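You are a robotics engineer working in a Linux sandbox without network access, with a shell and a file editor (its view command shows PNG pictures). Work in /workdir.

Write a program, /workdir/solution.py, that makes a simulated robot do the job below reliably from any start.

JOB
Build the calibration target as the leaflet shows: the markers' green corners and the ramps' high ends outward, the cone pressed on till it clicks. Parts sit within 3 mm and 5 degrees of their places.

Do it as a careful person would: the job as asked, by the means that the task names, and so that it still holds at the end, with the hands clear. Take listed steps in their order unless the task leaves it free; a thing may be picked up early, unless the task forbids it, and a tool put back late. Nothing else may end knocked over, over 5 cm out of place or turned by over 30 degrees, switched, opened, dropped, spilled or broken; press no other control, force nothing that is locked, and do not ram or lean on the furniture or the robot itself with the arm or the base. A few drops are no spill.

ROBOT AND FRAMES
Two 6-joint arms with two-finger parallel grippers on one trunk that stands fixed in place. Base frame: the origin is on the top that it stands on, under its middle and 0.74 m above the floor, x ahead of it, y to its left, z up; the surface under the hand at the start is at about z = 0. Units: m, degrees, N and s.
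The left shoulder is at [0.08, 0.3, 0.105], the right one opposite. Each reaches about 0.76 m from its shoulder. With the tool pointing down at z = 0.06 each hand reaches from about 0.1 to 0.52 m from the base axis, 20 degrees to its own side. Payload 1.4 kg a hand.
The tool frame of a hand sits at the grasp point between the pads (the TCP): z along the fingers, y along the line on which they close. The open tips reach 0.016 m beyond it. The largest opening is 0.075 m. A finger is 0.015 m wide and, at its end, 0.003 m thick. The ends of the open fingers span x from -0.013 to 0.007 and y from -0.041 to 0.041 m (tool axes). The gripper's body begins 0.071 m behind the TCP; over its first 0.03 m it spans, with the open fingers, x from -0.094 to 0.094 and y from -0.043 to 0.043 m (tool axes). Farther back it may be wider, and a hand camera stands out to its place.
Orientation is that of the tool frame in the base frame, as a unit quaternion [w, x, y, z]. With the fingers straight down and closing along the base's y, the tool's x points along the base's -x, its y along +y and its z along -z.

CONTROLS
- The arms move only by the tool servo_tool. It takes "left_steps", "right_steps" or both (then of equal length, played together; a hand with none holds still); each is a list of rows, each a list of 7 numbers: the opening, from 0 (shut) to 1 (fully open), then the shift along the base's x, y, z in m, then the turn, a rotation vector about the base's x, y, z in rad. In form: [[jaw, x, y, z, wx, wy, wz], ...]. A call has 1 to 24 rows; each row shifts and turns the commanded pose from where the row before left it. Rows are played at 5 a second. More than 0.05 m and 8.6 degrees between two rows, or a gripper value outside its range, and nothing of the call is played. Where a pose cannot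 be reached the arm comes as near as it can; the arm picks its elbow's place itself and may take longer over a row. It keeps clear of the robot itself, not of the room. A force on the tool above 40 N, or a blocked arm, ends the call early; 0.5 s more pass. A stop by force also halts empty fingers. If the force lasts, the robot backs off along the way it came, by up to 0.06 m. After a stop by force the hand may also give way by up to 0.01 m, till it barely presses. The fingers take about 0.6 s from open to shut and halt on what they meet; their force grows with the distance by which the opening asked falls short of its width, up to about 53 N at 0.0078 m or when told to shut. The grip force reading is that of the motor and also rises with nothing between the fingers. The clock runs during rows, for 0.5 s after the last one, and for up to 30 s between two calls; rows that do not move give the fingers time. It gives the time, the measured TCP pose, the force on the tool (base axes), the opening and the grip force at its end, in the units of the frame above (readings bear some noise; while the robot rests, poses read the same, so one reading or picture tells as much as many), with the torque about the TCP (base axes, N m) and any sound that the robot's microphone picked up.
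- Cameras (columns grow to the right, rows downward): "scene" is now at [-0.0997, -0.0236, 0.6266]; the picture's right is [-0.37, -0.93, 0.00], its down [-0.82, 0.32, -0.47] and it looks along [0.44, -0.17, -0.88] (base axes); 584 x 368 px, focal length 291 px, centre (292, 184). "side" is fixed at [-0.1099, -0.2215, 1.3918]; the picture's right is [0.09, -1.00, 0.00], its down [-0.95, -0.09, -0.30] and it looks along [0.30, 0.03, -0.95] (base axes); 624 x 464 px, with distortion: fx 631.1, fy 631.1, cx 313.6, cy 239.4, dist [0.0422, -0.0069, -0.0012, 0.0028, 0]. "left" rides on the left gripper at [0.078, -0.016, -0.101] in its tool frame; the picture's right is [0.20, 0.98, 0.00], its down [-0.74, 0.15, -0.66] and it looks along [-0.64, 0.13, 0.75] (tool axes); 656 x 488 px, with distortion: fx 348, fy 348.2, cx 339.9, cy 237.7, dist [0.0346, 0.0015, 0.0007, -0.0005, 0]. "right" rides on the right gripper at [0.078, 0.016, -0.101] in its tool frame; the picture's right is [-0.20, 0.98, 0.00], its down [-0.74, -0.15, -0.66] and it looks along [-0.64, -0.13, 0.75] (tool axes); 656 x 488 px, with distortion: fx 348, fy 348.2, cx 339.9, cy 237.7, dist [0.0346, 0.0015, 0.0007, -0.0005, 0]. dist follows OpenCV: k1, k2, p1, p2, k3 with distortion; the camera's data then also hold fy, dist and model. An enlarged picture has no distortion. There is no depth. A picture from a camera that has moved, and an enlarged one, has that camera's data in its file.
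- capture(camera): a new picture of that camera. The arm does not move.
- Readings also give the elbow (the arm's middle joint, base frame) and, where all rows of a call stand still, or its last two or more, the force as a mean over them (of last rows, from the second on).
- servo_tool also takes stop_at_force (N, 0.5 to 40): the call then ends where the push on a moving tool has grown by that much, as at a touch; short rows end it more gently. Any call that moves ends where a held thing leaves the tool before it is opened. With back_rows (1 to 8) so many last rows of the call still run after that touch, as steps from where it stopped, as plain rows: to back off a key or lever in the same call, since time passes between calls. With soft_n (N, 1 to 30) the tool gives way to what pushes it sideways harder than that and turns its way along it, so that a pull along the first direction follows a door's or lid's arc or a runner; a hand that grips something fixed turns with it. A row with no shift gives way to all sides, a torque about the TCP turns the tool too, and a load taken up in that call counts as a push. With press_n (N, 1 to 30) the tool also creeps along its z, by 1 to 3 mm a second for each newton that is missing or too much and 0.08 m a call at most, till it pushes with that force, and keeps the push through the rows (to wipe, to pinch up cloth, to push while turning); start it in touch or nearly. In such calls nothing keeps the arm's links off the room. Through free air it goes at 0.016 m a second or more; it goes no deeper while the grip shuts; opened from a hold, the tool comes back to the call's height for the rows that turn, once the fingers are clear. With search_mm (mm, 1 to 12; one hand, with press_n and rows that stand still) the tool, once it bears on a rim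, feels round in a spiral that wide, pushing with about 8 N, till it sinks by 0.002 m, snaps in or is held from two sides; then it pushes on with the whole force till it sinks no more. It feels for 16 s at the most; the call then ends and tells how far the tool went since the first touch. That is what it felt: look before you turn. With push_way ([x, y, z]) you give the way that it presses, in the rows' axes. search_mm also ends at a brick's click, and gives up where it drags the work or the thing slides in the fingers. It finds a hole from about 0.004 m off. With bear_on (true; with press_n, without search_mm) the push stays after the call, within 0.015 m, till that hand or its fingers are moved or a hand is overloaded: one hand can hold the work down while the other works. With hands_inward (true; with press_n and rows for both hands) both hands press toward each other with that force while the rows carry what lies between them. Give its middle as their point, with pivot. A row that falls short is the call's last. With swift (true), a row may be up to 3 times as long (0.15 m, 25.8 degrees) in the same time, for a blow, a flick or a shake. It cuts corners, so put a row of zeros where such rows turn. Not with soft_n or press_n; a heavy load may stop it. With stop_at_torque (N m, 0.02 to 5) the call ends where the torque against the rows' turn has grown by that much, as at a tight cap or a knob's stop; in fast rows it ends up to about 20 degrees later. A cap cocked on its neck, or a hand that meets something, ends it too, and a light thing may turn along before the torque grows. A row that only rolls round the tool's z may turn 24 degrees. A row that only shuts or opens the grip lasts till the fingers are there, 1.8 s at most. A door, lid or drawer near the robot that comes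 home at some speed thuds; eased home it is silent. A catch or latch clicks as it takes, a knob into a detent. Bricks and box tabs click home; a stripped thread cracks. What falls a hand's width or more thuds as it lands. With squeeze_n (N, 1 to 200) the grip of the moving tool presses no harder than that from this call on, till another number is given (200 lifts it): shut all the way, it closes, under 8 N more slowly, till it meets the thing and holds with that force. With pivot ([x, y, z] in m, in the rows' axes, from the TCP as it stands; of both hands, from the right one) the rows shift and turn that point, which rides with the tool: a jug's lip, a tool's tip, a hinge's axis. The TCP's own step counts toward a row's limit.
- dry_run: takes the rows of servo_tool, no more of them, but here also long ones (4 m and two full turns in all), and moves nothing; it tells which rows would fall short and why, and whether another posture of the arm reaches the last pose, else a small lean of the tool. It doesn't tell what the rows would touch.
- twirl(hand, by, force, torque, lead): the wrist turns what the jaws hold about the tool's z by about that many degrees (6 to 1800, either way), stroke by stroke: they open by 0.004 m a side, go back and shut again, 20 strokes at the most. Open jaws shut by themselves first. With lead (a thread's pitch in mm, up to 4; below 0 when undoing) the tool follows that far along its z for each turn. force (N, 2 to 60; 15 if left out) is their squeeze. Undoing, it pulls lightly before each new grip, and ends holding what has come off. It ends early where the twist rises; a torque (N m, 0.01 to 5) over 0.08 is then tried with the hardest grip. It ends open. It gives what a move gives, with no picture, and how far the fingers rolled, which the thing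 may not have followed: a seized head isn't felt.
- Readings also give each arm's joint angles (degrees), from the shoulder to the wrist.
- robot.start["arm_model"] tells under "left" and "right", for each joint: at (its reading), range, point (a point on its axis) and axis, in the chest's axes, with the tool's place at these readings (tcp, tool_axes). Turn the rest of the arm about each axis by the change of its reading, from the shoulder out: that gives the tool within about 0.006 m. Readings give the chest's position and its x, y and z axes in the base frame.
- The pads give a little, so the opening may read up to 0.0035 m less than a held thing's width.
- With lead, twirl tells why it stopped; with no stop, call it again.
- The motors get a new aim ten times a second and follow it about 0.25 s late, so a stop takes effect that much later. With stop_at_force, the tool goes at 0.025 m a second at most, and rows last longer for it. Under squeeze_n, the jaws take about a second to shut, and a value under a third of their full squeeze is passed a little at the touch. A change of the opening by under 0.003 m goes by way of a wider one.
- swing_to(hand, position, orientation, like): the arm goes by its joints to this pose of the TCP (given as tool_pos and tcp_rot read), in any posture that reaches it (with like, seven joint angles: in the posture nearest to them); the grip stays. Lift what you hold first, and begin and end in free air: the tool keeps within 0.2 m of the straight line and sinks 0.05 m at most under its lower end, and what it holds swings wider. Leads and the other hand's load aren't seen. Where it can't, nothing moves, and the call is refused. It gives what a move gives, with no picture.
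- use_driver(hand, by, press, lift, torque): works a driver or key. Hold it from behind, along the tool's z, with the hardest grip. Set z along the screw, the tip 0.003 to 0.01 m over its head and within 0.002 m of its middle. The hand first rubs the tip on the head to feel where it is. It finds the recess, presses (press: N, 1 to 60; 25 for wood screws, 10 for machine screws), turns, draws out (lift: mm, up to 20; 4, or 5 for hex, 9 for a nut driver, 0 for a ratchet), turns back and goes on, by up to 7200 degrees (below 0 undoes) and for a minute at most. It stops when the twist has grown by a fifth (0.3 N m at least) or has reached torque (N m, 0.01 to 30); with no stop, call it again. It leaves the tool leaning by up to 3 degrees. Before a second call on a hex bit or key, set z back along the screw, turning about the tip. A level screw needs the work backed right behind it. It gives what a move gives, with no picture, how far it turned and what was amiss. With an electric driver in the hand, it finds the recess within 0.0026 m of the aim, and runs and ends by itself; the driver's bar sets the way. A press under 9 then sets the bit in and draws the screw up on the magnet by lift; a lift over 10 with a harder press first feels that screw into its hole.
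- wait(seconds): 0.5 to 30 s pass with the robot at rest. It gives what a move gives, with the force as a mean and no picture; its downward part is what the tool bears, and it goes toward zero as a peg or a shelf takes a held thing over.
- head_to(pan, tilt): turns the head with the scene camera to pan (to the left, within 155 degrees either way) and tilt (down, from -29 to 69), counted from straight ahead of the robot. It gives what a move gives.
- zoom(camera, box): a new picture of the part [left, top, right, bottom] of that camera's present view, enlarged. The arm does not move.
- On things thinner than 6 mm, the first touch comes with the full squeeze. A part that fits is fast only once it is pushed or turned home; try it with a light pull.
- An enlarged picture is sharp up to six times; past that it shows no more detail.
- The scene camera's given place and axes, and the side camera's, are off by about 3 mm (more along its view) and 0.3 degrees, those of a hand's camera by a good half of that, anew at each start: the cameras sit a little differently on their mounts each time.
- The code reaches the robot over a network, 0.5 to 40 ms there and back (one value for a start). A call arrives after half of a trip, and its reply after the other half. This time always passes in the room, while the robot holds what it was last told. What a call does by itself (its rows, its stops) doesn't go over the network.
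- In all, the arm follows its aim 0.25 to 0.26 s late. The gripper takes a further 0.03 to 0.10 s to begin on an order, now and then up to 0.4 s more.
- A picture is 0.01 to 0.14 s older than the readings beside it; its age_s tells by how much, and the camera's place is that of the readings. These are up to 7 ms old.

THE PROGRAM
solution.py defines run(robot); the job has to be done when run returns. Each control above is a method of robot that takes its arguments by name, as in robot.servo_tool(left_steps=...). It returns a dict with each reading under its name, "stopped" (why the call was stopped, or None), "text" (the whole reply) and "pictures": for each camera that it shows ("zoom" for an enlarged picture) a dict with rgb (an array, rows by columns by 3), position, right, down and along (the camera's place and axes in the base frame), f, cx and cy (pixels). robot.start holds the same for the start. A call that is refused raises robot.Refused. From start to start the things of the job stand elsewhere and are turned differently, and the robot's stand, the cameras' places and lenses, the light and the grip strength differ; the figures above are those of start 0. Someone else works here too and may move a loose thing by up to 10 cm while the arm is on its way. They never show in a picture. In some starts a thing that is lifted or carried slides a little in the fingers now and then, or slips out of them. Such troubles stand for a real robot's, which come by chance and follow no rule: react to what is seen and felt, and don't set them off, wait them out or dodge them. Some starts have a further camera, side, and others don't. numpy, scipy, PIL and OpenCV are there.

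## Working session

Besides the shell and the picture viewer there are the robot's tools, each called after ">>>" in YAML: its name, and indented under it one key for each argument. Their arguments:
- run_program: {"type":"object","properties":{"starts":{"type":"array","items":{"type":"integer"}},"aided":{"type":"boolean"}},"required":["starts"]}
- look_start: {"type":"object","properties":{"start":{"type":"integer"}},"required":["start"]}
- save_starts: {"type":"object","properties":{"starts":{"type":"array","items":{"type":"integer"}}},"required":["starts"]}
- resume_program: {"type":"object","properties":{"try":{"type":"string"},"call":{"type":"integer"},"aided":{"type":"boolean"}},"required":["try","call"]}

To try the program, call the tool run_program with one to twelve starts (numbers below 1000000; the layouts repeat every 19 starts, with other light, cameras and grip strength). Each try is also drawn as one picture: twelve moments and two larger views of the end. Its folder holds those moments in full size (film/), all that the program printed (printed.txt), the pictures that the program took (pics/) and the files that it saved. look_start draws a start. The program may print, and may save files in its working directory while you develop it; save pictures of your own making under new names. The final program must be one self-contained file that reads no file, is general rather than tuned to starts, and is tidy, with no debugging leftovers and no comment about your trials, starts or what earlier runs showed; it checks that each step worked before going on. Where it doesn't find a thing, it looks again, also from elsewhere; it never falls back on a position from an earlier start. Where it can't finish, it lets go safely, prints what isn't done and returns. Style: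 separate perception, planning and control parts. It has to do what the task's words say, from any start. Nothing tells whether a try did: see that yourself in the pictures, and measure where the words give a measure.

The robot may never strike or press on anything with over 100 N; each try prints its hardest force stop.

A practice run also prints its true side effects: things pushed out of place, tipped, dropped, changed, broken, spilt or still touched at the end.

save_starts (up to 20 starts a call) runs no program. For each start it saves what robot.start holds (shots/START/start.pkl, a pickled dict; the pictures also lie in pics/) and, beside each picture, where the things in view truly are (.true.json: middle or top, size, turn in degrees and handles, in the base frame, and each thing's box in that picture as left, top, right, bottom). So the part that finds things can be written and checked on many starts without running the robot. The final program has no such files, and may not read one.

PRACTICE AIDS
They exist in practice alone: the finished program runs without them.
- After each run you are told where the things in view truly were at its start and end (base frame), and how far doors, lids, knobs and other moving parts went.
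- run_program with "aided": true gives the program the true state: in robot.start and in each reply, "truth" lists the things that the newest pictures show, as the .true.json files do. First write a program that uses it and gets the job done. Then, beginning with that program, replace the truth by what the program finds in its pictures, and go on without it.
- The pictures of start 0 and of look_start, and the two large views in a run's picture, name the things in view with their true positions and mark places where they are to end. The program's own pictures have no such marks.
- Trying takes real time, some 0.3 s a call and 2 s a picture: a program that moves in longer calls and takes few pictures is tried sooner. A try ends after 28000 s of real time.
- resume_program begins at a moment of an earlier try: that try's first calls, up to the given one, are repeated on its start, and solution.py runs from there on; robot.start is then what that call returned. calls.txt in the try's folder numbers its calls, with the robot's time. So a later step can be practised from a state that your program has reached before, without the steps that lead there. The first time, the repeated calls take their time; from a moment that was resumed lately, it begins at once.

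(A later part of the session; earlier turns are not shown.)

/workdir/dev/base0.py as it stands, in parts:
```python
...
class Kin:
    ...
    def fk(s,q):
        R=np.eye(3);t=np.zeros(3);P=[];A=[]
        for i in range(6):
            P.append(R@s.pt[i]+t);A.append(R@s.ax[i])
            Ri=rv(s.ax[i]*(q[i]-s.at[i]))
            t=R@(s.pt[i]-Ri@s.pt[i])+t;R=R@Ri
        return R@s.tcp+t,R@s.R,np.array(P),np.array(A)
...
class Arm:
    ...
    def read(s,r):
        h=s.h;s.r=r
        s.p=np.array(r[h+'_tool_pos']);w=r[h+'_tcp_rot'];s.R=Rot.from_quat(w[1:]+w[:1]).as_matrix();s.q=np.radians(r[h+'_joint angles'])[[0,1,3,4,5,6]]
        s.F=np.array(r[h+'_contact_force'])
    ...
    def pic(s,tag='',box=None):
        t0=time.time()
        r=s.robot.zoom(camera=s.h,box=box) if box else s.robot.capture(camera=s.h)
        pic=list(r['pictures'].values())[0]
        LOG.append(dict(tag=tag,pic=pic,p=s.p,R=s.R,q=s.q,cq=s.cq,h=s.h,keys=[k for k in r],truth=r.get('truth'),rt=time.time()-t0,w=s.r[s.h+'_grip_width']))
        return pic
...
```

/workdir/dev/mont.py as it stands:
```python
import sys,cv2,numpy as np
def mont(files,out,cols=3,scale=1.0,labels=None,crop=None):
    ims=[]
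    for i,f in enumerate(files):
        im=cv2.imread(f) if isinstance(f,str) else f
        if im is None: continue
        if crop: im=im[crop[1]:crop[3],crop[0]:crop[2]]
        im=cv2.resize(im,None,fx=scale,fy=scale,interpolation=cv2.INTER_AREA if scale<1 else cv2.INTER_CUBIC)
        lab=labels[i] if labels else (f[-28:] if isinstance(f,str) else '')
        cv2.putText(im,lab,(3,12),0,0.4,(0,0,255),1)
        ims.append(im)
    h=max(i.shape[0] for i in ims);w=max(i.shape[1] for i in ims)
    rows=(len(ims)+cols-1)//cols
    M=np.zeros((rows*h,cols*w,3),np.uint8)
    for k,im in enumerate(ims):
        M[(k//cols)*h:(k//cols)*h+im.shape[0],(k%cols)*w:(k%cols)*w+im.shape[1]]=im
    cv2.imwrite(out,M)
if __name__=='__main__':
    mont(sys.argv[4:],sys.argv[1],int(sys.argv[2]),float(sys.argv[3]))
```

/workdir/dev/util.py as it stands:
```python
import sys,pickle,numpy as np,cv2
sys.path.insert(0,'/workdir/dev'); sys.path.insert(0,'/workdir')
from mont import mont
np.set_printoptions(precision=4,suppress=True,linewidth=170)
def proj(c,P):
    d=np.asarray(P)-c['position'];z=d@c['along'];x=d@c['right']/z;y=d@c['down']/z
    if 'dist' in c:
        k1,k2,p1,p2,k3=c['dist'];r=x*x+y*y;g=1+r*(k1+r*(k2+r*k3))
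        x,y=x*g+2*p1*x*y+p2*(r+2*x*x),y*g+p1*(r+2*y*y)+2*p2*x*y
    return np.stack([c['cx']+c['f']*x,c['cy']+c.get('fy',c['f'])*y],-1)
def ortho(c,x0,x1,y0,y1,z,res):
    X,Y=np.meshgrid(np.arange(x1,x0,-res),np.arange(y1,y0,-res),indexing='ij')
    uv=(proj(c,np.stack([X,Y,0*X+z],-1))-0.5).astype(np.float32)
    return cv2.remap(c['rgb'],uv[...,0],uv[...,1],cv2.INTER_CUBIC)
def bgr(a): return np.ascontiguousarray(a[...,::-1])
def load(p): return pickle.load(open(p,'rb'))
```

View /workdir/view/a.png

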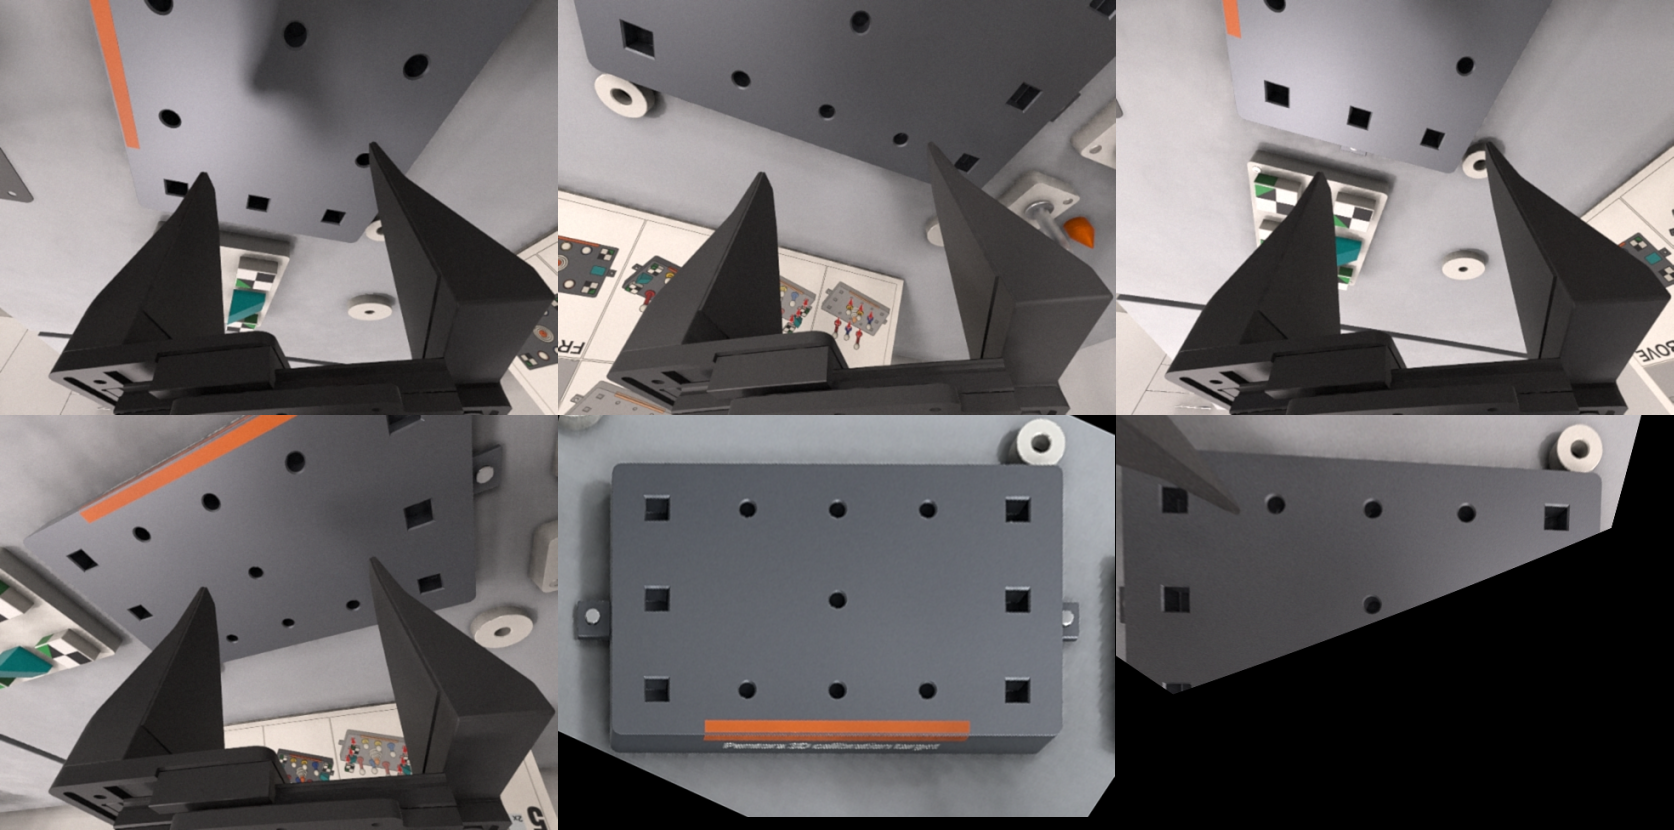

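```bash
cd /workdir; mkdir -p src; cat > src/10_geometry.py <<'E'
import itertools

import cv2
import numpy as np
from scipy.spatial import ConvexHull
from scipy.spatial.transform import Rotation

MM = 1e-3
DEG = np.pi / 180
EX, EY, EZ = np.eye(3)


# ======================================================================================
# Geometry: poses are 4 x 4 matrices, small motions are [shift, rotation vector]
# ======================================================================================

def norm(v):
    return np.linalg.norm(v, axis=-1)


def unit(v):
    v = np.asarray(v, float)
    return v / np.maximum(norm(v), 1e-12)[..., None]


def rot(vector):
    return Rotation.from_rotvec(vector).as_matrix()


def rotvec(matrix):
    return Rotation.from_matrix(matrix).as_rotvec()


def pose_of(position=(0, 0, 0), rotation=None):
    pose = np.eye(4)
    pose[:3, 3] = position
    if rotation is not None:
        pose[:3, :3] = rotation
    return pose


def inverse(pose):
    return pose_of(-pose[:3, :3].T @ pose[:3, 3], pose[:3, :3].T)


def apply(pose, points):
    return np.asarray(points) @ pose[:3, :3].T + pose[:3, 3]


def shifted(pose, shift):
    return pose_of(pose[:3, 3] + shift, pose[:3, :3])


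def motion(step, pivot):
    """The rigid motion that turns about `pivot` by step[3:] and shifts by step[:3]."""
    turn = rot(step[3:])
    return pose_of(pivot + step[:3] - turn @ pivot, turn)


def step_between(start, end):
    return np.r_[end[:3, 3] - start[:3, 3], rotvec(end[:3, :3] @ start[:3, :3].T)]


def angle_between(a, b):
    return np.arctan2(norm(np.cross(a, b)), np.dot(a, b))


def turn_onto(a, b):
    """The smallest rotation that takes direction a to direction b."""
    return rot(unit(np.cross(a, b)) * angle_between(a, b))


def spread(shift, turn, axes=np.eye(3)):
    """Covariance of a small motion from its deviations along and about `axes`."""
    both = np.kron(np.eye(2), axes)
    return both @ np.diag(np.r_[np.ones(3) * shift, np.ones(3) * turn] ** 2) @ both.T


def circle(radius, centre, count=None):
    """Points and tangents (n x 6) of a level circle."""
    count = count or int(np.clip(radius / (0.3 * MM), 16, 64))
    a = np.arange(count) * 2 * np.pi / count
    out = np.c_[np.cos(a), np.sin(a), 0 * a]
    return np.c_[centre + radius * out, np.cross(EZ, out)]


def line(a, b, spacing=2 * MM):
    """Points and tangents (n x 6) of a straight edge."""
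    a, b = np.asarray(a, float), np.asarray(b, float)
    count = max(1, int(norm(b - a) / spacing))
    along = (np.arange(count) + 0.5)[:, None] / count
    return np.c_[a + along * (b - a), np.tile(unit(b - a), (count, 1))]


def loop(corners, spacing=2 * MM):
    return np.vstack([line(a, b, spacing) for a, b in zip(corners, np.roll(corners, -1, 0))])


def rectangle(half_x, half_y, centre):
    return np.array([(1, 1, 0), (-1, 1, 0), (-1, -1, 0), (1, -1, 0)]) * [half_x, half_y, 0] + centre


NO_EDGES = np.zeros((0, 6))


class Solid:
    """A convex piece of a thing, with the edges that a camera can see on it."""

    def __init__(self, corners, edges=NO_EDGES, colour=None):
        self.corners, self.edges, self.colour = np.asarray(corners, float), edges, colour
        self.planes = np.unique(ConvexHull(self.corners).equations.round(7), axis=0)
        self.centre = (self.corners.min(0) + self.corners.max(0)) / 2
        self.radius = norm(self.corners - self.centre).max()

    def contour(self, eye):
        return self.edges

    def distance(self, points):
        """A lower bound of the distance to each point; below zero inside."""
        return (points @ self.planes[:, :3].T + self.planes[:, 3]).max(-1)

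    def hides(self, eye, points, margin):
        """Which sight lines from the eye pass through this solid, grown by `margin`."""
        rays = points - eye
        reach = np.clip(rays @ (self.centre - eye) / (rays * rays).sum(1), 0, 1)
        hidden = norm(eye + reach[:, None] * rays - self.centre) < self.radius + abs(margin)
        if hidden.any():
            outside = self.planes[:, :3] @ eye + self.planes[:, 3] - margin
            rate = rays[hidden] @ self.planes[:, :3].T + 1e-15
            crossing = -outside / rate
            enter = np.where(rate < 0, crossing, 0).max(1)
            leave = np.where(rate > 0, crossing, 1).min(1)
            hidden[hidden] = np.maximum(enter, 0) < np.minimum(leave, 1)
        return hidden


class Turned(Solid):
    """A cylinder or cone round the z axis; `rims` names the circles that show as edges."""

    def __init__(self, r0, z0, r1, z1, colour=None, rims=(0, 1)):
        self.ends = (r0, z0), (r1, z1)
        corners = np.vstack([circle(r, z * EZ, 24)[:, :3] for r, z in self.ends])
        edges = [circle(self.ends[i][0], self.ends[i][1] * EZ) for i in rims]
        super().__init__(corners, np.vstack(edges + [NO_EDGES]), colour)

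    def contour(self, eye):
        (r0, z0), (r1, z1) = self.ends
        grazing = (r0 + (r1 - r0) * (eye[2] - z0) / (z1 - z0)) / max(norm(eye[:2]), 1e-9)
        if abs(grazing) >= 1 or z1 - z0 < 5 * MM:
            return self.edges
        sides = [rot(EZ * (np.arctan2(eye[1], eye[0]) + s * np.arccos(grazing))) @ EX for s in (1, -1)]
        return np.vstack([self.edges] + [line(r0 * s + z0 * EZ, r1 * s + z1 * EZ, 1.2 * MM) for s in sides])


class Ball(Solid):
    def __init__(self, radius, z, colour=None):
        rings = [circle(radius * np.cos(a), (z + radius * np.sin(a)) * EZ, 14)[:, :3]
                 for a in np.linspace(-1.4, 1.4, 8)]
        super().__init__(np.vstack(rings), colour=colour)

    def contour(self, eye):
        ratio = self.radius / norm(eye - self.centre)
        ring = circle(self.radius * np.sqrt(max(1 - ratio ** 2, 0)), self.radius * ratio * EZ, 48)
        facing = turn_onto(EZ, eye - self.centre)
        return np.c_[self.centre + ring[:, :3] @ facing.T, ring[:, 3:] @ facing.T]


def block(bottom, top, colour=None):
    """A solid between two matching polygons, with all of its edges."""
    edges = [loop(bottom), loop(top)] + [line(a, b) for a, b in zip(bottom, top)]
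    return Solid(np.vstack([bottom, top]), np.vstack(edges), colour)


def slab(half_x, half_y, height, rounding, colour=None):
    """A plate with rounded corners that lies on the table; its upper rim is the edge."""
    rim = []
    for quarter, centre in enumerate(rectangle(half_x - rounding, half_y - rounding, height * EZ)):
        rim += [centre + rounding * rot(EZ * (quarter + k / 3) * np.pi / 2) @ EX for k in range(4)]
    rim = np.array(rim)
    return Solid(np.vstack([rim, rim * [1, 1, 0]]), loop(rim, 3 * MM), colour)
E
cat > dev/fit0.py <<'E'
exec(open('/workdir/src/10_geometry.py').read())
class Body:
    def __init__(s,solids,marks=NO_EDGES,pose=None):
        s.solids,s.marks,s.pose=solids,marks,pose
    def contour(s,eye):
        e=apply(inverse(s.pose),eye)
        c=np.vstack([x.contour(e) for x in s.solids]+[s.marks])
        return np.c_[apply(s.pose,c[:,:3]),c[:,3:]@s.pose[:3,:3].T]
    def hides(s,eye,P,margin=-0.2*MM):
        I=inverse(s.pose);e=apply(I,eye);P=apply(I,P)
        return np.any([x.hides(e,P,margin) for x in s.solids],0)
class View:
    def __init__(s,pic):
        s.rgb=pic['rgb'];s.img=cv2.GaussianBlur(np.sqrt(pic['rgb'].astype(np.float32)+10)*16,(0,0),0.8)
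        R=Rotation.from_matrix(np.c_[pic['right'],pic['down'],pic['along']]).as_matrix()
        s.pose=pose_of(pic['position'],R);s.given=s.pose.copy()
        s.f=np.array([pic['f'],pic.get('fy',pic['f'])]);s.c=np.array([pic['cx'],pic['cy']])-0.5
        s.dist=pic.get('dist');s.size=np.array(s.rgb.shape[1::-1]);s.mask=None
    def project(s,P):
        d=apply(inverse(s.pose),P);z=np.maximum(d[...,2],1e-3);x=d[...,0]/z;y=d[...,1]/z
        if s.dist is not None:
            k1,k2,p1,p2,k3=s.dist;r=np.minimum(x*x+y*y,2.5);g=1+r*(k1+r*(k2+r*k3))
            x,y=x*g+2*p1*x*y+p2*(r+2*x*x),y*g+p1*(r+2*y*y)+2*p2*x*y
        return np.stack([x,y],-1)*s.f+s.c
    def inside(s,uv,b=3):
        ok=((uv>b)&(uv<s.size-1-b)).all(-1)
        if s.mask is not None:
            i=np.clip(uv,0,s.size-1).astype(int);ok&=s.mask[i[...,1],i[...,0]]==0
        return ok
    def sample(s,uv):
        uv=uv.astype(np.float32)
        return cv2.remap(s.img,uv[...,0],uv[...,1],cv2.INTER_LINEAR,borderMode=cv2.BORDER_REPLICATE)
    def flat(s,C):
        uv=s.project(C[:,:3]);t=unit(s.project(C[:,:3]+1e-4*C[:,3:])-uv)
        return uv,np.c_[-t[:,1],t[:,0]]
    def visible(s,bodies,occ):
        eye=s.pose[:3,3];C=np.vstack([b.contour(eye) for b in bodies])
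        ok=s.inside(s.project(C[:,:3]))
        for b in list(bodies)+list(occ):
            if ok.any(): ok[ok]=~b.hides(eye,C[ok,:3])
        return C,ok
    def edges(s,uv,n,reach,K=4):
        off=np.arange(-reach-2,reach+3.);t=np.c_[n[:,1],-n[:,0]]
        G=uv[:,None]+off[None,:,None]*n[:,None]
        a,b,c=[s.sample(G+k*t[:,None]) for k in(-1.5,0,1.5)]
        pr=(a+b+c)/3
        g=norm(pr[:,2:]-pr[:,:-2])/2
        cross=norm(c-a)[:,2:-2]/3
        l,m,r=g[:,:-2],g[:,1:-1],g[:,2:]
        st=np.where((m>=l)&(m>r),np.maximum(m-1.5*cross,0),0)
        pos=off[2:-2]+np.clip(0.5*(r-l)/np.maximum(2*m-l-r,1e-6),-.5,.5)
        i=np.argsort(-st,1)[:,:K]
        return np.take_along_axis(pos,i,1),np.take_along_axis(st,i,1)
def fit(views,bodies,occ,pivot,cov,reaches=(12,6,3),start=None):
    p0=[b.pose for b in bodies];x=np.zeros(6) if start is None else start.copy();W=np.linalg.inv(cov)
    for reach in reaches:
        for b,p in zip(bodies,p0): b.pose=motion(x,pivot)@p
        Js,Ps,Ss=[],[],[]
        for v in views:
            C,ok=v.visible(bodies,occ);C=C[ok]
            if not len(C): continue
            uv,n=v.flat(C);pos,st=v.edges(uv,n,reach)
            g=np.stack([((v.project(C[:,:3]+1e-5*e)-uv)*n).sum(1)/1e-5 for e in np.eye(3)],1)
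            Js.append(np.c_[g,np.cross(C[:,:3]-pivot-x[:3],g)]);Ps.append(pos);Ss.append(st)
        if not Js: score=0;H=W;w=np.zeros(1);break
        J,pos,st=map(np.vstack,(Js,Ps,Ss));d=np.zeros(6)
        q=st**2/(st**2+3.0**2)*np.sqrt(st/(st.max(1,keepdims=True)+1e-6))
        for sg in np.geomspace(reach/2,max(reach/5,0.7),6):
            r=pos-(J@d)[:,None];w=q*np.exp(-0.5*(r/sg)**2);k=w.argmax(1)[:,None]
            r=np.take_along_axis(r,k,1)[:,0];w=np.take_along_axis(w,k,1)[:,0]
            ww=w/(sg*2.5)**2
            H=J.T@(J*ww[:,None])+W
            d=d+np.linalg.solve(H,J.T@(ww*r)-W@(x+d))
        x=np.r_[x[:3]+d[:3],rotvec(rot(d[3:])@rot(x[3:]))];score=w.mean()
    for b,p in zip(bodies,p0): b.pose=p
    return x,score,np.linalg.inv(H),len(w)
def draw(v,bodies,occ=(),k=1):
    im=cv2.resize(np.ascontiguousarray(v.rgb[...,::-1]),None,fx=k,fy=k,interpolation=cv2.INTER_CUBIC)
    C,ok=v.visible(bodies,occ)
    for u in (v.project(C[ok,:3])+.5)*k: cv2.circle(im,(int(u[0]),int(u[1])),1 if k>1 else 0,(255,0,255),-1)
    return im
def plate(pitch=58,h=24,hx=87,hy=144,rr=6,r=5.8,sq=7.8,sx0=77,sx1=85,sy=85):
    m=[]
    for i in(-1,0,1):
        for j in(-2,-1,0,1,2):
            c=np.array([i*pitch,j*pitch,h])*MM
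            if abs(j)==2: m.append(loop(rectangle(sq*MM,sq*MM,c),2.9*MM))
            elif i or not j: m.append(circle(r*MM,c,20))
    m.append(loop(rectangle((sx1-sx0)/2*MM,sy*MM,np.array([-(sx0+sx1)/2,0,h])*MM),3*MM))
    return Body([slab(hx*MM,hy*MM,h*MM,rr*MM)],np.vstack(m),pose_of([0.29,-0.2,0]))
E
python3 - <<'E'
import sys; sys.path.insert(0,'dev')
from util import *
from fit0 import *
L=load('runs/003_start5/log.pkl')
c=[l for l in L if 'pic' in l and l['tag']=='platez'][0]['pic']
a=cv2.resize(bgr(c['rgb'])[0:368,60:520],None,fx=2,fy=2,interpolation=cv2.INTER_CUBIC)
c=[l for l in L if 'pic' in l and l['tag']=='cal'][1]['pic']
b=cv2.resize(bgr(c['rgb'])[0:184,0:420],None,fx=2,fy=2,interpolation=cv2.INTER_CUBIC)
c=[l for l in L if 'pic' in l and l['tag']=='cal'][0]['pic']
b2=cv2.resize(bgr(c['rgb'])[0:184,100:520],None,fx=2,fy=2,interpolation=cv2.INTER_CUBIC)
cv2.imwrite('view/a.png',np.clip(np.hstack([a,np.vstack([b,b2])])*1.5,0,255).astype(np.uint8))
E
```

```text
(no output)
```

View /workdir/view/a.png

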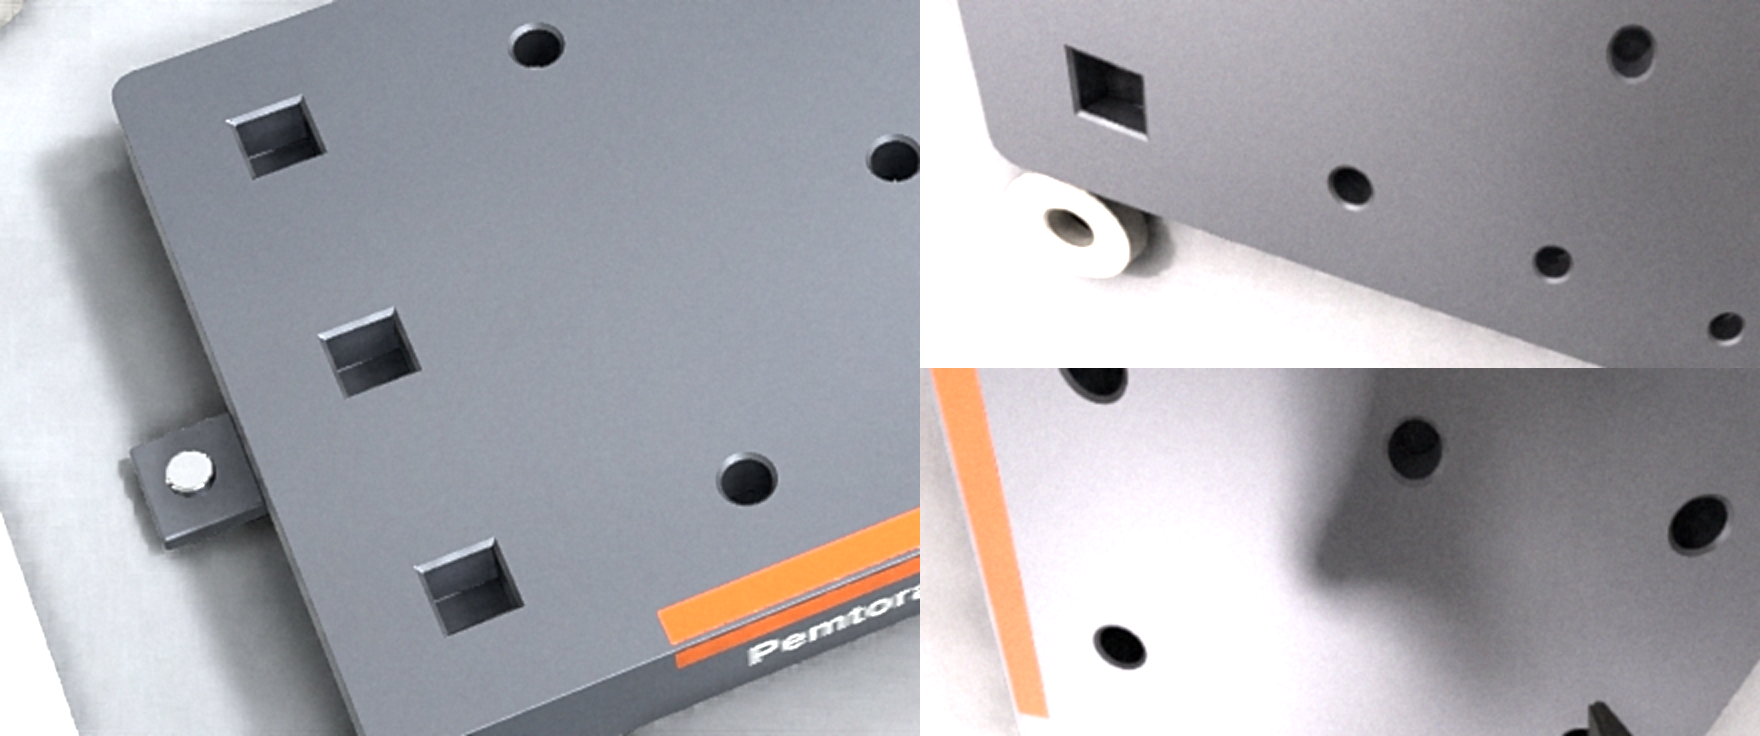

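```bash
cd /workdir; cat >> dev/fit0.py <<'E'
def plate(pitch=58,h=24,hx=87,hy=144,rr=8,r=5.4,sq=7.4,ch=1.2,sx0=77,sx1=85,sy=85):
    m=[]
    for i in(-1,0,1):
        for j in(-2,-1,0,1,2):
          for e in (0,ch):
            c=np.array([i*pitch,j*pitch,h-ch+e])*MM
            if abs(j)==2: m.append(loop(rectangle((sq+e)*MM,(sq+e)*MM,c),(sq+e)*0.49*MM))
            elif i or not j: m.append(circle((r+e)*MM,c,16))
    m.append(loop(rectangle((sx1-sx0)/2*MM,sy*MM,np.array([-(sx0+sx1)/2,0,h])*MM),3*MM))
    return Body([slab(hx*MM,hy*MM,h*MM,rr*MM)],np.vstack(m),pose_of([0.29,-0.2,0]))
def search(v,bodies,occ,pivot,steps,k):
    C,ok=v.visible(bodies,occ);C=C[ok];C=C[::max(1,len(C)//150)]
    uv,n=v.flat(C);t=np.c_[n[:,1],-n[:,0]]
    R=Rotation.from_rotvec(steps[:,3:]).as_matrix()
    U=v.project(np.einsum('hij,nj->hni',R,C[:,:3]-pivot)+pivot+steps[:,None,:3])
    a=norm(v.sample(U+k*n)-v.sample(U-k*n))-norm(v.sample(U+k*t)-v.sample(U-k*t))
    a=np.maximum(a,0)*v.inside(U)
    return (a/(a+25)).mean(1)
def grid(*ax): return np.array(list(itertools.product(*ax)),float)
def fix(v,bodies,big=7,occ=()):
    eye=v.pose[:3,3];R=v.pose[:3,:3];a=np.linspace(-big,big,17)*DEG
    G=grid(a,a,np.linspace(-big,big,5)*DEG)@R.T
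    steps=np.c_[0*G,G];sc=search(v,bodies,occ,eye,steps,max(2,big/8*DEG*v.f[0]*0.7))
    best=max((fit([v],bodies,occ,eye,spread(big*3*MM,big*DEG),(14,8,4),steps[i]) for i in np.argsort(-sc)[:4]),key=lambda r:r[1])
    best=fit([v],bodies,occ,eye,spread(big*3*MM,big*DEG),(4,3),best[0])
    v.pose=inverse(motion(best[0],eye))@v.pose
    return best
def fmask(v):
    m=np.zeros(v.rgb.shape[:2],np.uint8)
    cv2.fillPoly(m,[np.array([(235,195),(262,205),(270,380),(470,395),(430,160),(450,160),(656,335),(656,488),(60,488),(50,430),(105,340)])],1);v.mask=m
E
cat > dev/an1.py <<'E'
import sys; sys.path.insert(0,'dev')
from util import *
from fit0 import *
import time
out={}
ims=[]
for s in (0,5,10):
    L=load(f'runs/003_start{s}/log.pkl');out[s]=[]
    for l in L:
        if 'pic' in l and l['tag'] in('cal','st','plate','platez'):
            v=View(l['pic']);B=[plate()]
            if l['h']!='scene': fmask(v)
            t=time.time();r=fix(v,B,7 if l['h']!='scene' else 1)
            out[s].append((l,v,r))
            if l['tag']=='cal' and len(out[s])<14:
                e=step_between(v.given,v.pose);tcp=apply(v.pose@inverse(v.given),l['p'])-l['p']
                print(s,np.round(np.degrees(l['q'])),np.round(e[:3]*1e3,1),np.round(e[3:]/DEG,2),'tcp',np.round(tcp*1e3,1),round(r[1],2),r[3],round(time.time()-t,2))
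                if len(out[s])<7: ims.append(draw(v,B))
pickle.dump(out,open('dev/an1.pkl','wb'))
mont(ims,'view/a.png',3,0.9,crop=(0,0,656,300))
E
python3 dev/an1.py
```

```text
0 [  9.  -4. 118.  66.  96.  76.] [ 8.5  3.4 -2.4] [-0.1  -1.56 -2.24] tcp [ 7.6  2.5 -1.7] 0.44 307 0.23
0 [25.  5. 99. 69. 89. -8.] [-4.3 10.1 -6.2] [-0.31 -2.69 -2.9 ] tcp [ 1.5  5.2 -2.3] 0.65 225 0.2
0 [ -1.  -2. 104.  75.  95.  62.] [ 8.3  3.5 -3.2] [-0.14 -1.53 -2.07] tcp [ 7.7  2.4 -2.3] 0.53 212 0.16
0 [ 34.  -2. 108.  71.  92.  48.] [  0.6   6.9 -10.5] [ 0.55 -3.15 -2.58] tcp [ 4.2  4.2 -6.4] 0.43 472 0.15
0 [ 19. -16. 119.  73.  88. -34.] [-3.   4.8 -7.1] [ 0.57 -2.31 -1.96] tcp [ 2.7  3.4 -3.8] 0.6 479 0.15
0 [ 42.   4.  96.  74.  88. -18.] [-7.8  7.9 -6.3] [ 0.12 -2.47 -2.73] tcp [-0.6  5.2 -3.6] 0.7 234 0.17
0 [ 24.   1. 111.  65.  88. -43.] [-1.8  1.8 -4.6] [ 0.72 -1.48 -1.77] tcp [ 2.9  1.5 -2.5] 0.56 362 0.14
0 [ 34.  -8. 111.  77.  87. -73.] [-2.  -1.  -3.2] [ 0.75 -1.4  -2.17] tcp [ 3.6  0.6 -2.3] 0.65 365 0.14
0 [ 15.  -1. 108.  71.  91.  20.] [-3.2  4.6 -7.2] [ 0.61 -3.05 -1.69] tcp [ 1.3  3.2 -3.1] 0.53 259 0.2
5 [  9.  -5. 118.  66.  96.  76.] [ 11.9  -0.  -10.1] [-2.52  3.74  0.84] tcp [ 7.3 -3.8 -7.3] 0.4 286 0.38
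5 [25.  5. 99. 69. 89. -8.] [12.4 -6.  -2.3] [-2.86  2.06  1.15] tcp [ 8.4 -9.  -7. ] 0.56 232 0.32
5 [ -0.  -2. 104.  75.  95.  62.] [11.4  1.8 -8.7] [-1.56  3.9   1.21] tcp [ 6.8 -0.3 -8. ] 0.45 204 0.33
5 [ 34.  -2. 108.  71.  93.  48.] [ 9.2 -3.3 14.8] [-0.17  1.45  1.36] tcp [ 7.6 -1.8 12.9] 0.37 468 0.28
5 [ 19. -16. 119.  73.  88. -34.] [11.5 -0.7 -2.6] [-2.98  1.75  1.27] tcp [ 7.3 -4.3 -7.5] 0.6 473 0.19
5 [ 42.   5.  96.  74.  88. -18.] [13.2 -3.6 -0.2] [-4.28  1.08  0.75] tcp [ 10.6 -10.1  -6.1] 0.58 267 0.17
5 [ 24.   1. 112.  65.  87. -43.] [15.  -2.7 -0.3] [-3.07  2.58  1.41] tcp [ 8.8 -6.9 -6. ] 0.54 366 0.21
5 [ 34.  -8. 111.  78.  87. -72.] [15.6 -3.2 -2.1] [-3.32  1.84  1.09] tcp [10.8 -9.2 -6.4] 0.62 402 0.21
5 [ 15.  -2. 108.  71.  91.  20.] [ 7.3 -2.9 -2.9] [-2.23  2.18  1.79] tcp [ 4.3 -4.3 -5. ] 0.49 252 0.25
10 [  9.  -5. 118.  66.  96.  76.] [ 7.2  0.  -4.9] [-0.61  2.14  0.75] tcp [ 4.9 -0.7 -4.6] 0.51 288 0.22
10 [24.  5. 98. 69. 89. -8.] [-1.  -1.5 -2.7] [-1.35  1.13  0.82] tcp [-3.3 -2.4 -5.1] 0.4 235 0.18
10 [ -0.  -2. 105.  74.  95.  62.] [ 7.   3.6 -4.8] [-0.58  2.18  1.05] tcp [ 5.   3.1 -4.9] 0.56 210 0.16
10 [ 34.  -2. 108.  71.  93.  48.] [ 8.6 -2.8 -6. ] [-1.79  0.95  0.72] tcp [ 7.4 -4.8 -6.1] 0.53 471 0.15
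10 [ 19. -17. 119.  73.  87. -34.] [ 8.6 -1.2 -5.6] [-0.66  0.71  1.6 ] tcp [ 5.8 -0.5 -7.1] 0.54 475 0.16
10 [ 42.   5.  96.  74.  88. -18.] [ 6.8 -0.8 -1. ] [-2.2   0.39  0.71] tcp [ 5.3 -3.8 -4. ] 0.54 250 0.23
10 [ 24.   1. 111.  65.  88. -42.] [11.4 -1.9 -2.4] [-0.75  1.68  1.62] tcp [ 6.5 -1.9 -4.6] 0.45 363 0.21
10 [ 34.  -8. 111.  77.  87. -72.] [ 8.1  3.9 -3.3] [-1.66  0.48  1.24] tcp [ 5.5  0.8 -5.6] 0.45 372 0.16
10 [ 15.  -2. 108.  71.  91.  19.] [ 8.  -4.9 -0.7] [0.31 2.44 0.94] tcp [ 4.1 -3.  -4.1] 0.33 258 0.27
```

View /workdir/view/a.png

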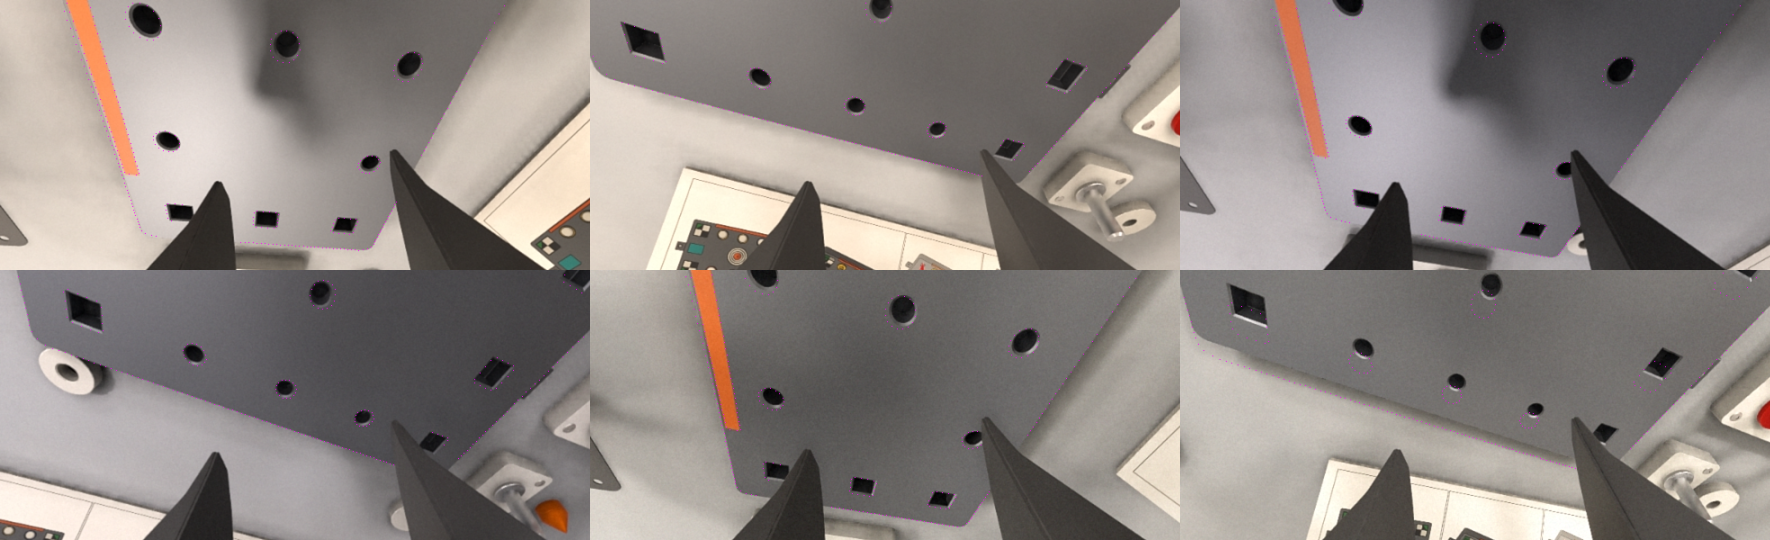

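```bash
cd /workdir; cat >> dev/fit0.py <<'E'
def bundle(items,make,par,free,iters=(4,3,3,2,2),cov=spread(10*MM,3*DEG),psig=3.0,lens=False,verbose=True):
    """items: list of (view, key); make(par,key)->(bodies,occ). Camera poses and shape parameters are refined."""
    par=dict(par)
    for reach in iters:
        n=len(free)+(3 if lens else 0);S=np.eye(n)/psig**2;g=np.zeros(n);keep=[];sc=[];cache={}
        for v,key in items:
            if key not in cache:
                cache[key]=(make(par,key),[[make({**par,k:par[k]+d},key)[0] for d in(1e-3,-1e-3)] for k in free])
            (B,occ),alts=cache[key]
            eye=v.pose[:3,3];C,ok=v.visible(B,occ)
            if ok.sum()<10: continue
            uv,nn=v.flat(C[ok]);pos,st=v.edges(uv,nn,reach)
            q=st**2/(st**2+9)*np.sqrt(st/(st.max(1,keepdims=True)+1e-6))*np.exp(-0.5*(pos/(reach/2.5))**2)
            k=q.argmax(1)[:,None];r=np.take_along_axis(pos,k,1)[:,0];w=np.take_along_axis(q,k,1)[:,0];sc.append(w.mean())
            P=C[ok,:3]
            gg=np.stack([((v.project(P+1e-5*e)-uv)*nn).sum(1)/1e-5 for e in np.eye(3)],1);J=np.c_[gg,np.cross(P-eye,gg)]
            K=[]
            for al in alts:
                for d,B2 in zip((1e-3,-1e-3),al):
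                    C2=np.vstack([b.contour(eye) for b in B2])
                    if len(C2)==len(C) and np.abs(C2-C)[:,:3].max()<5e-5: K.append(((v.project(C2[ok,:3])-uv)*nn).sum(1)/d);break
                else: K.append(0*r)
            if lens: K+=[((uv-v.c)*nn).sum(1)/v.f[0],nn[:,0],nn[:,1]]
            K=np.array(K).T.reshape(len(r),n);W=np.linalg.inv(getattr(v,'cov',cov));x=step_between(v.pose,v.given)
            A=np.linalg.inv(J.T@(J*w[:,None])+W);Bm=J.T@(K*w[:,None]);a=J.T@(w*r)-W@x
            S+=K.T@(K*w[:,None])-Bm.T@A@Bm;g+=K.T@(w*r)-Bm.T@A@a;keep.append((v,A,Bm,a))
        d=np.linalg.solve(S,g)
        for k,x in zip(free,d): par[k]+=x
        for v,A,Bm,a in keep:
            v.pose=inverse(motion(A@(a-Bm@d),v.pose[:3,3]))@v.pose
            if lens: v.f=v.f+d[-3];v.c=v.c+d[-2:]
    sd=np.sqrt(np.diag(np.linalg.inv(S)))
    if verbose: print(' '.join(f'{k}={par[k]:.2f}({e:.2f})' for k,e in zip(free,sd)),'score',np.round([np.mean(sc),np.min(sc)],2),(keep[0][0].f,keep[0][0].c+.5) if lens else '')
    return par
E
cat > dev/an2.py <<'E'
import sys; sys.path.insert(0,'dev')
from util import *
from fit0 import *
out=load('dev/an1.pkl')
par=dict(pitch=58,h=24,hx=87,hy=144,rr=8,r=5.4,sq=7.4,ch=1.2,sx0=77,sx1=85,sy=85)
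mk=lambda p,k:([plate(**p)],[])
free=[k for k in par if k not in('pitch','h')]
sc=[(v,0) for s in out for l,v,r in out[s] if l['h']=='scene']
for v,_ in sc: v.cov=spread(3*MM,0.3*DEG)
par=bundle(sc,mk,par,free,(5,4,3,3,2,2,2))
for s in out:
    it=[]
    for l,v,r in out[s]:
        if l['h']!='scene':
            v.pose=v.given.copy();r=fix(v,[plate(**par)]);v.score=r[1];v.cv=r[2]
            if r[1]>0.5 and l['tag']=='cal': it.append((v,0))
    print([round(v.score,2).item() for l,v,r in out[s] if l['tag']=='cal'])
    bundle(it,mk,par,free,(3,3,2,2))
    import copy
    bundle(copy.deepcopy(it),mk,par,free,(3,3,2,2),lens=True)
pickle.dump(out,open('dev/an2.pkl','wb'))
E
python3 dev/an2.py
```

```text
hx=86.98(0.04) hy=145.59(0.04) rr=6.58(0.28) r=4.84(1.73) sq=7.08(1.73) ch=0.32(1.73) sx0=77.32(0.04) sx1=84.94(0.04) sy=85.49(0.11) score [0.82 0.74] 
[0.66, 0.83, 0.71, 0.72, 0.79, 0.85, 0.69, 0.76, 0.76, 0.73, 0.73, 0.75, 0.73, 0.78, 0.72, 0.76, 0.73, 0.74, 0.75, 0.69, 0.72, 0.75, 0.73, 0.71]
hx=87.20(0.03) hy=145.71(0.05) rr=5.92(0.29) r=4.83(1.73) sq=7.03(1.73) ch=0.27(1.73) sx0=78.09(0.03) sx1=85.81(0.04) sy=85.92(0.14) score [0.83 0.68] 
hx=87.22(0.03) hy=145.73(0.05) rr=5.95(0.29) r=4.83(1.73) sq=7.03(1.73) ch=0.26(1.73) sx0=78.12(0.03) sx1=85.85(0.04) sy=85.92(0.14) score [0.84 0.68] (array([347.8243, 348.0243]), array([339.5292, 237.5486]))
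[0.61, 0.8, 0.65, 0.7, 0.78, 0.81, 0.66, 0.73, 0.71, 0.68, 0.67, 0.73, 0.67, 0.72, 0.66, 0.75, 0.73, 0.7, 0.72, 0.53, 0.69, 0.7, 0.68, 0.69]
hx=87.22(0.03) hy=145.68(0.05) rr=5.88(0.32) r=4.83(1.73) sq=7.01(1.73) ch=0.24(1.73) sx0=78.16(0.03) sx1=85.89(0.04) sy=85.82(0.14) score [0.81 0.65] 
hx=87.24(0.03) hy=145.72(0.05) rr=5.83(0.32) r=4.83(1.73) sq=7.01(1.73) ch=0.24(1.73) sx0=78.19(0.03) sx1=85.92(0.04) sy=85.86(0.14) score [0.81 0.66] (array([349.033, 349.233]), array([339.3069, 238.7669]))
[0.67, 0.43, 0.78, 0.75, 0.74, 0.72, 0.61, 0.7, 0.67, 0.74, 0.75, 0.67, 0.71, 0.76, 0.69, 0.74, 0.72, 0.69, 0.71, 0.67, 0.69, 0.73, 0.75, 0.71]
hx=87.25(0.03) hy=145.81(0.05) rr=5.70(0.27) r=4.84(1.73) sq=6.99(1.73) ch=0.22(1.73) sx0=78.17(0.03) sx1=85.86(0.03) sy=86.05(0.13) score [0.8  0.71] 
hx=87.21(0.03) hy=145.80(0.05) rr=5.65(0.27) r=4.84(1.73) sq=6.99(1.73) ch=0.22(1.73) sx0=78.21(0.03) sx1=85.91(0.03) sy=86.08(0.13) score [0.8  0.71] (array([347.1018, 347.3018]), array([339.9867, 236.9947]))
```

```bash
cd /workdir; cat > dev/an3.py <<'E'
import sys; sys.path.insert(0,'dev')
from util import *
from fit0 import *
import fit0
from base0 import Kin
out=load('dev/an2.pkl')
def pl(**p):
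    b=plate(**p);b.hides=lambda eye,P,margin=0: np.zeros(len(P),bool);return b
par=dict(pitch=58,h=24,hx=87.2,hy=145.7,rr=6,r=4.8,sq=7,ch=1.1,sx0=78.1,sx1=85.9,sy=86)
mk=lambda p,k:([pl(**p)],[])
free=[k for k in par if k not in('pitch','h')]
for s in out:
    D=[(l,v) for l,v,r in out[s] if l['h']!='scene' and v.score>0.55]
    bundle([(v,0) for l,v in D],mk,par,free,(3,3,2,2,2))
    S=load(f'shots/{s}/start.pkl');k=Kin(S['arm_model']['right'],np.array(S['chest position']))
    for name in ('off','off+mount+world','off+mount+world+back','off+mount+world+grav','off+mount+world+grav+back','off+mount+world+grav+back+lin'):
        A=[];b=[];raw=[]
        for l,v in D:
            p,R,P,Ax=k.fk(l['q']);T=pose_of(l['p'],l['R']);e=step_between(T,v.pose@inverse(v.given)@T)
            J=np.r_[np.cross(Ax,p-P).T,Ax.T];cols=[J*DEG]
            if 'mount' in name: cols+=[np.kron(np.eye(2),R)*np.r_[[MM]*3,[0.1*DEG]*3],np.eye(6)[:,:3]*MM]
            if 'grav' in name:
                c=(P[5]+p)/2;cols.append((J*(np.cross(Ax,c-P)@-EZ))[:,1:5]*DEG*5)
            if 'back' in name: cols.append(J*np.clip((l['cq']-l['q'])/(0.3*DEG),-1,1)*DEG)
            if 'lin' in name: cols.append(J*(l['q']-np.radians([20,0,105,70,90,0]))*DEG)
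            w=np.r_[[1/MM]*3,[1/(0.25*DEG)]*3]*(1 if l['tag']=='cal' else 0.3)
            A.append(np.hstack(cols)*w[:,None]);b.append(e*w);raw.append((np.hstack(cols),e))
        A=np.vstack(A);b=np.hstack(b);x=np.linalg.solve(A.T@A+np.eye(A.shape[1])/9,A.T@b)
        res=np.array([e-a@x for a,e in raw])/np.r_[[MM]*3,[DEG]*3]
        print(s,name,np.round(res[:23].std(0),2),np.round(res[24:].std(0),2))
        if 'grav+back' in name: print('    ',np.round(x,2))
E
python3 dev/an3.py
```

```text
hx=87.45(0.02) hy=145.65(0.02) rr=5.87(0.21) r=5.08(0.01) sq=7.28(0.01) ch=0.02(0.01) sx0=78.25(0.03) sx1=85.98(0.03) sy=85.92(0.13) score [0.88 0.71] 
0 off [0.62 1.07 0.55 0.18 0.2  0.16] [0.32 0.56 0.16 0.03 0.03 0.11]
0 off+mount+world [0.5  0.76 0.55 0.16 0.17 0.16] [0.32 0.56 0.16 0.03 0.03 0.11]
0 off+mount+world+back [0.46 0.49 0.44 0.14 0.17 0.12] [0.15 0.2  0.17 0.04 0.04 0.05]
0 off+mount+world+grav [0.5  0.72 0.38 0.15 0.18 0.16] [0.32 0.55 0.17 0.04 0.03 0.11]
0 off+mount+world+grav+back [0.46 0.47 0.34 0.13 0.17 0.11] [0.17 0.21 0.17 0.03 0.03 0.05]
     [ 0.07 -1.15  1.13 -2.27  0.38  2.2   0.62  0.44 -1.46  0.56  1.06  0.19 -0.57  0.83  0.84  0.59 -0.13  0.71  0.24 -0.18 -0.02 -0.01 -0.01 -0.13
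 -0.06]
0 off+mount+world+grav+back+lin [0.42 0.49 0.34 0.13 0.17 0.1 ] [0.15 0.2  0.16 0.03 0.03 0.06]
     [ 0.1  -0.71  0.89 -2.49  0.38  2.24  0.61  0.41 -1.75  0.58  1.02  0.19 -0.32  0.76  1.43  0.2   0.26  0.55  0.52 -0.18 -0.02 -0.01 -0.02 -0.13
 -0.09  0.06  0.74  0.2   0.42 -0.36  0.05]
hx=87.29(0.02) hy=145.63(0.02) rr=5.76(0.21) r=5.08(0.01) sq=7.26(0.01) ch=0.03(0.01) sx0=77.95(0.02) sx1=85.78(0.03) sy=86.12(0.06) score [0.84 0.68] 
5 off [0.99 4.67 1.89 0.2  0.23 0.18] [0.34 0.67 0.26 0.03 0.05 0.1 ]
5 off+mount+world [0.65 1.01 0.54 0.18 0.17 0.18] [0.33 0.6  0.21 0.03 0.05 0.1 ]
5 off+mount+world+back [0.58 0.69 0.5  0.15 0.17 0.16] [0.27 0.28 0.2  0.03 0.05 0.05]
5 off+mount+world+grav [0.64 0.97 0.51 0.17 0.16 0.18] [0.34 0.6  0.21 0.04 0.05 0.1 ]
5 off+mount+world+grav+back [0.58 0.66 0.45 0.16 0.16 0.16] [0.26 0.28 0.16 0.03 0.04 0.05]
     [ 0.51  0.48 -0.42  2.35  1.86 -0.61 -0.05  0.71 -0.16  1.67  2.75 -0.12 17.8   1.43 -1.16  0.19  0.73  1.11  1.86 -0.23 -0.04 -0.01 -0.01 -0.11
 -0.03]
5 off+mount+world+grav+back+lin [0.54 0.61 0.45 0.15 0.15 0.17] [0.24 0.29 0.16 0.03 0.04 0.05]
     [ 0.56  1.44 -0.81  1.95  1.85 -0.58  0.02  0.68 -0.81  1.7   3.6  -0.11 17.12  0.99 -0.3  -0.49  1.21  1.25  2.07 -0.21 -0.04 -0.   -0.03 -0.12
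 -0.06 -0.36  0.93  0.01  0.57  1.13  0.14]
hx=87.36(0.02) hy=145.70(0.02) rr=5.66(0.20) r=5.07(0.01) sq=7.26(0.01) ch=0.02(0.01) sx0=77.98(0.02) sx1=85.75(0.03) sy=85.96(0.07) score [0.81 0.77] 
10 off [0.78 2.94 1.17 0.16 0.16 0.18] [0.4  0.64 0.17 0.03 0.06 0.11]
10 off+mount+world [0.36 0.84 0.49 0.09 0.13 0.18] [0.39 0.6  0.16 0.03 0.06 0.11]
10 off+mount+world+back [0.25 0.57 0.44 0.06 0.13 0.1 ] [0.23 0.31 0.15 0.03 0.04 0.05]
10 off+mount+world+grav [0.34 0.81 0.44 0.09 0.13 0.18] [0.4  0.6  0.16 0.03 0.06 0.11]
10 off+mount+world+grav+back [0.25 0.55 0.4  0.06 0.13 0.1 ] [0.23 0.31 0.13 0.03 0.04 0.05]
     [ 0.14 -0.35  0.13  1.29  0.19 -1.1  -0.74  0.04  0.82 -0.15  2.33 -0.11 12.22  1.17 -0.91  0.17  0.34  0.8   1.36 -0.19 -0.01  0.   -0.05 -0.1
 -0.05]
10 off+mount+world+grav+back+lin [0.24 0.46 0.38 0.06 0.12 0.12] [0.24 0.32 0.13 0.03 0.04 0.05]
     [ 0.19  0.39 -0.58  1.28  0.19 -1.07 -0.78  0.01  0.79 -0.13  2.63 -0.11 10.71  0.43 -0.95 -0.17  0.66  0.88  1.28 -0.17 -0.01  0.   -0.04 -0.1
 -0.05 -0.55  0.29  0.03 -0.09  0.59  0.12]
```

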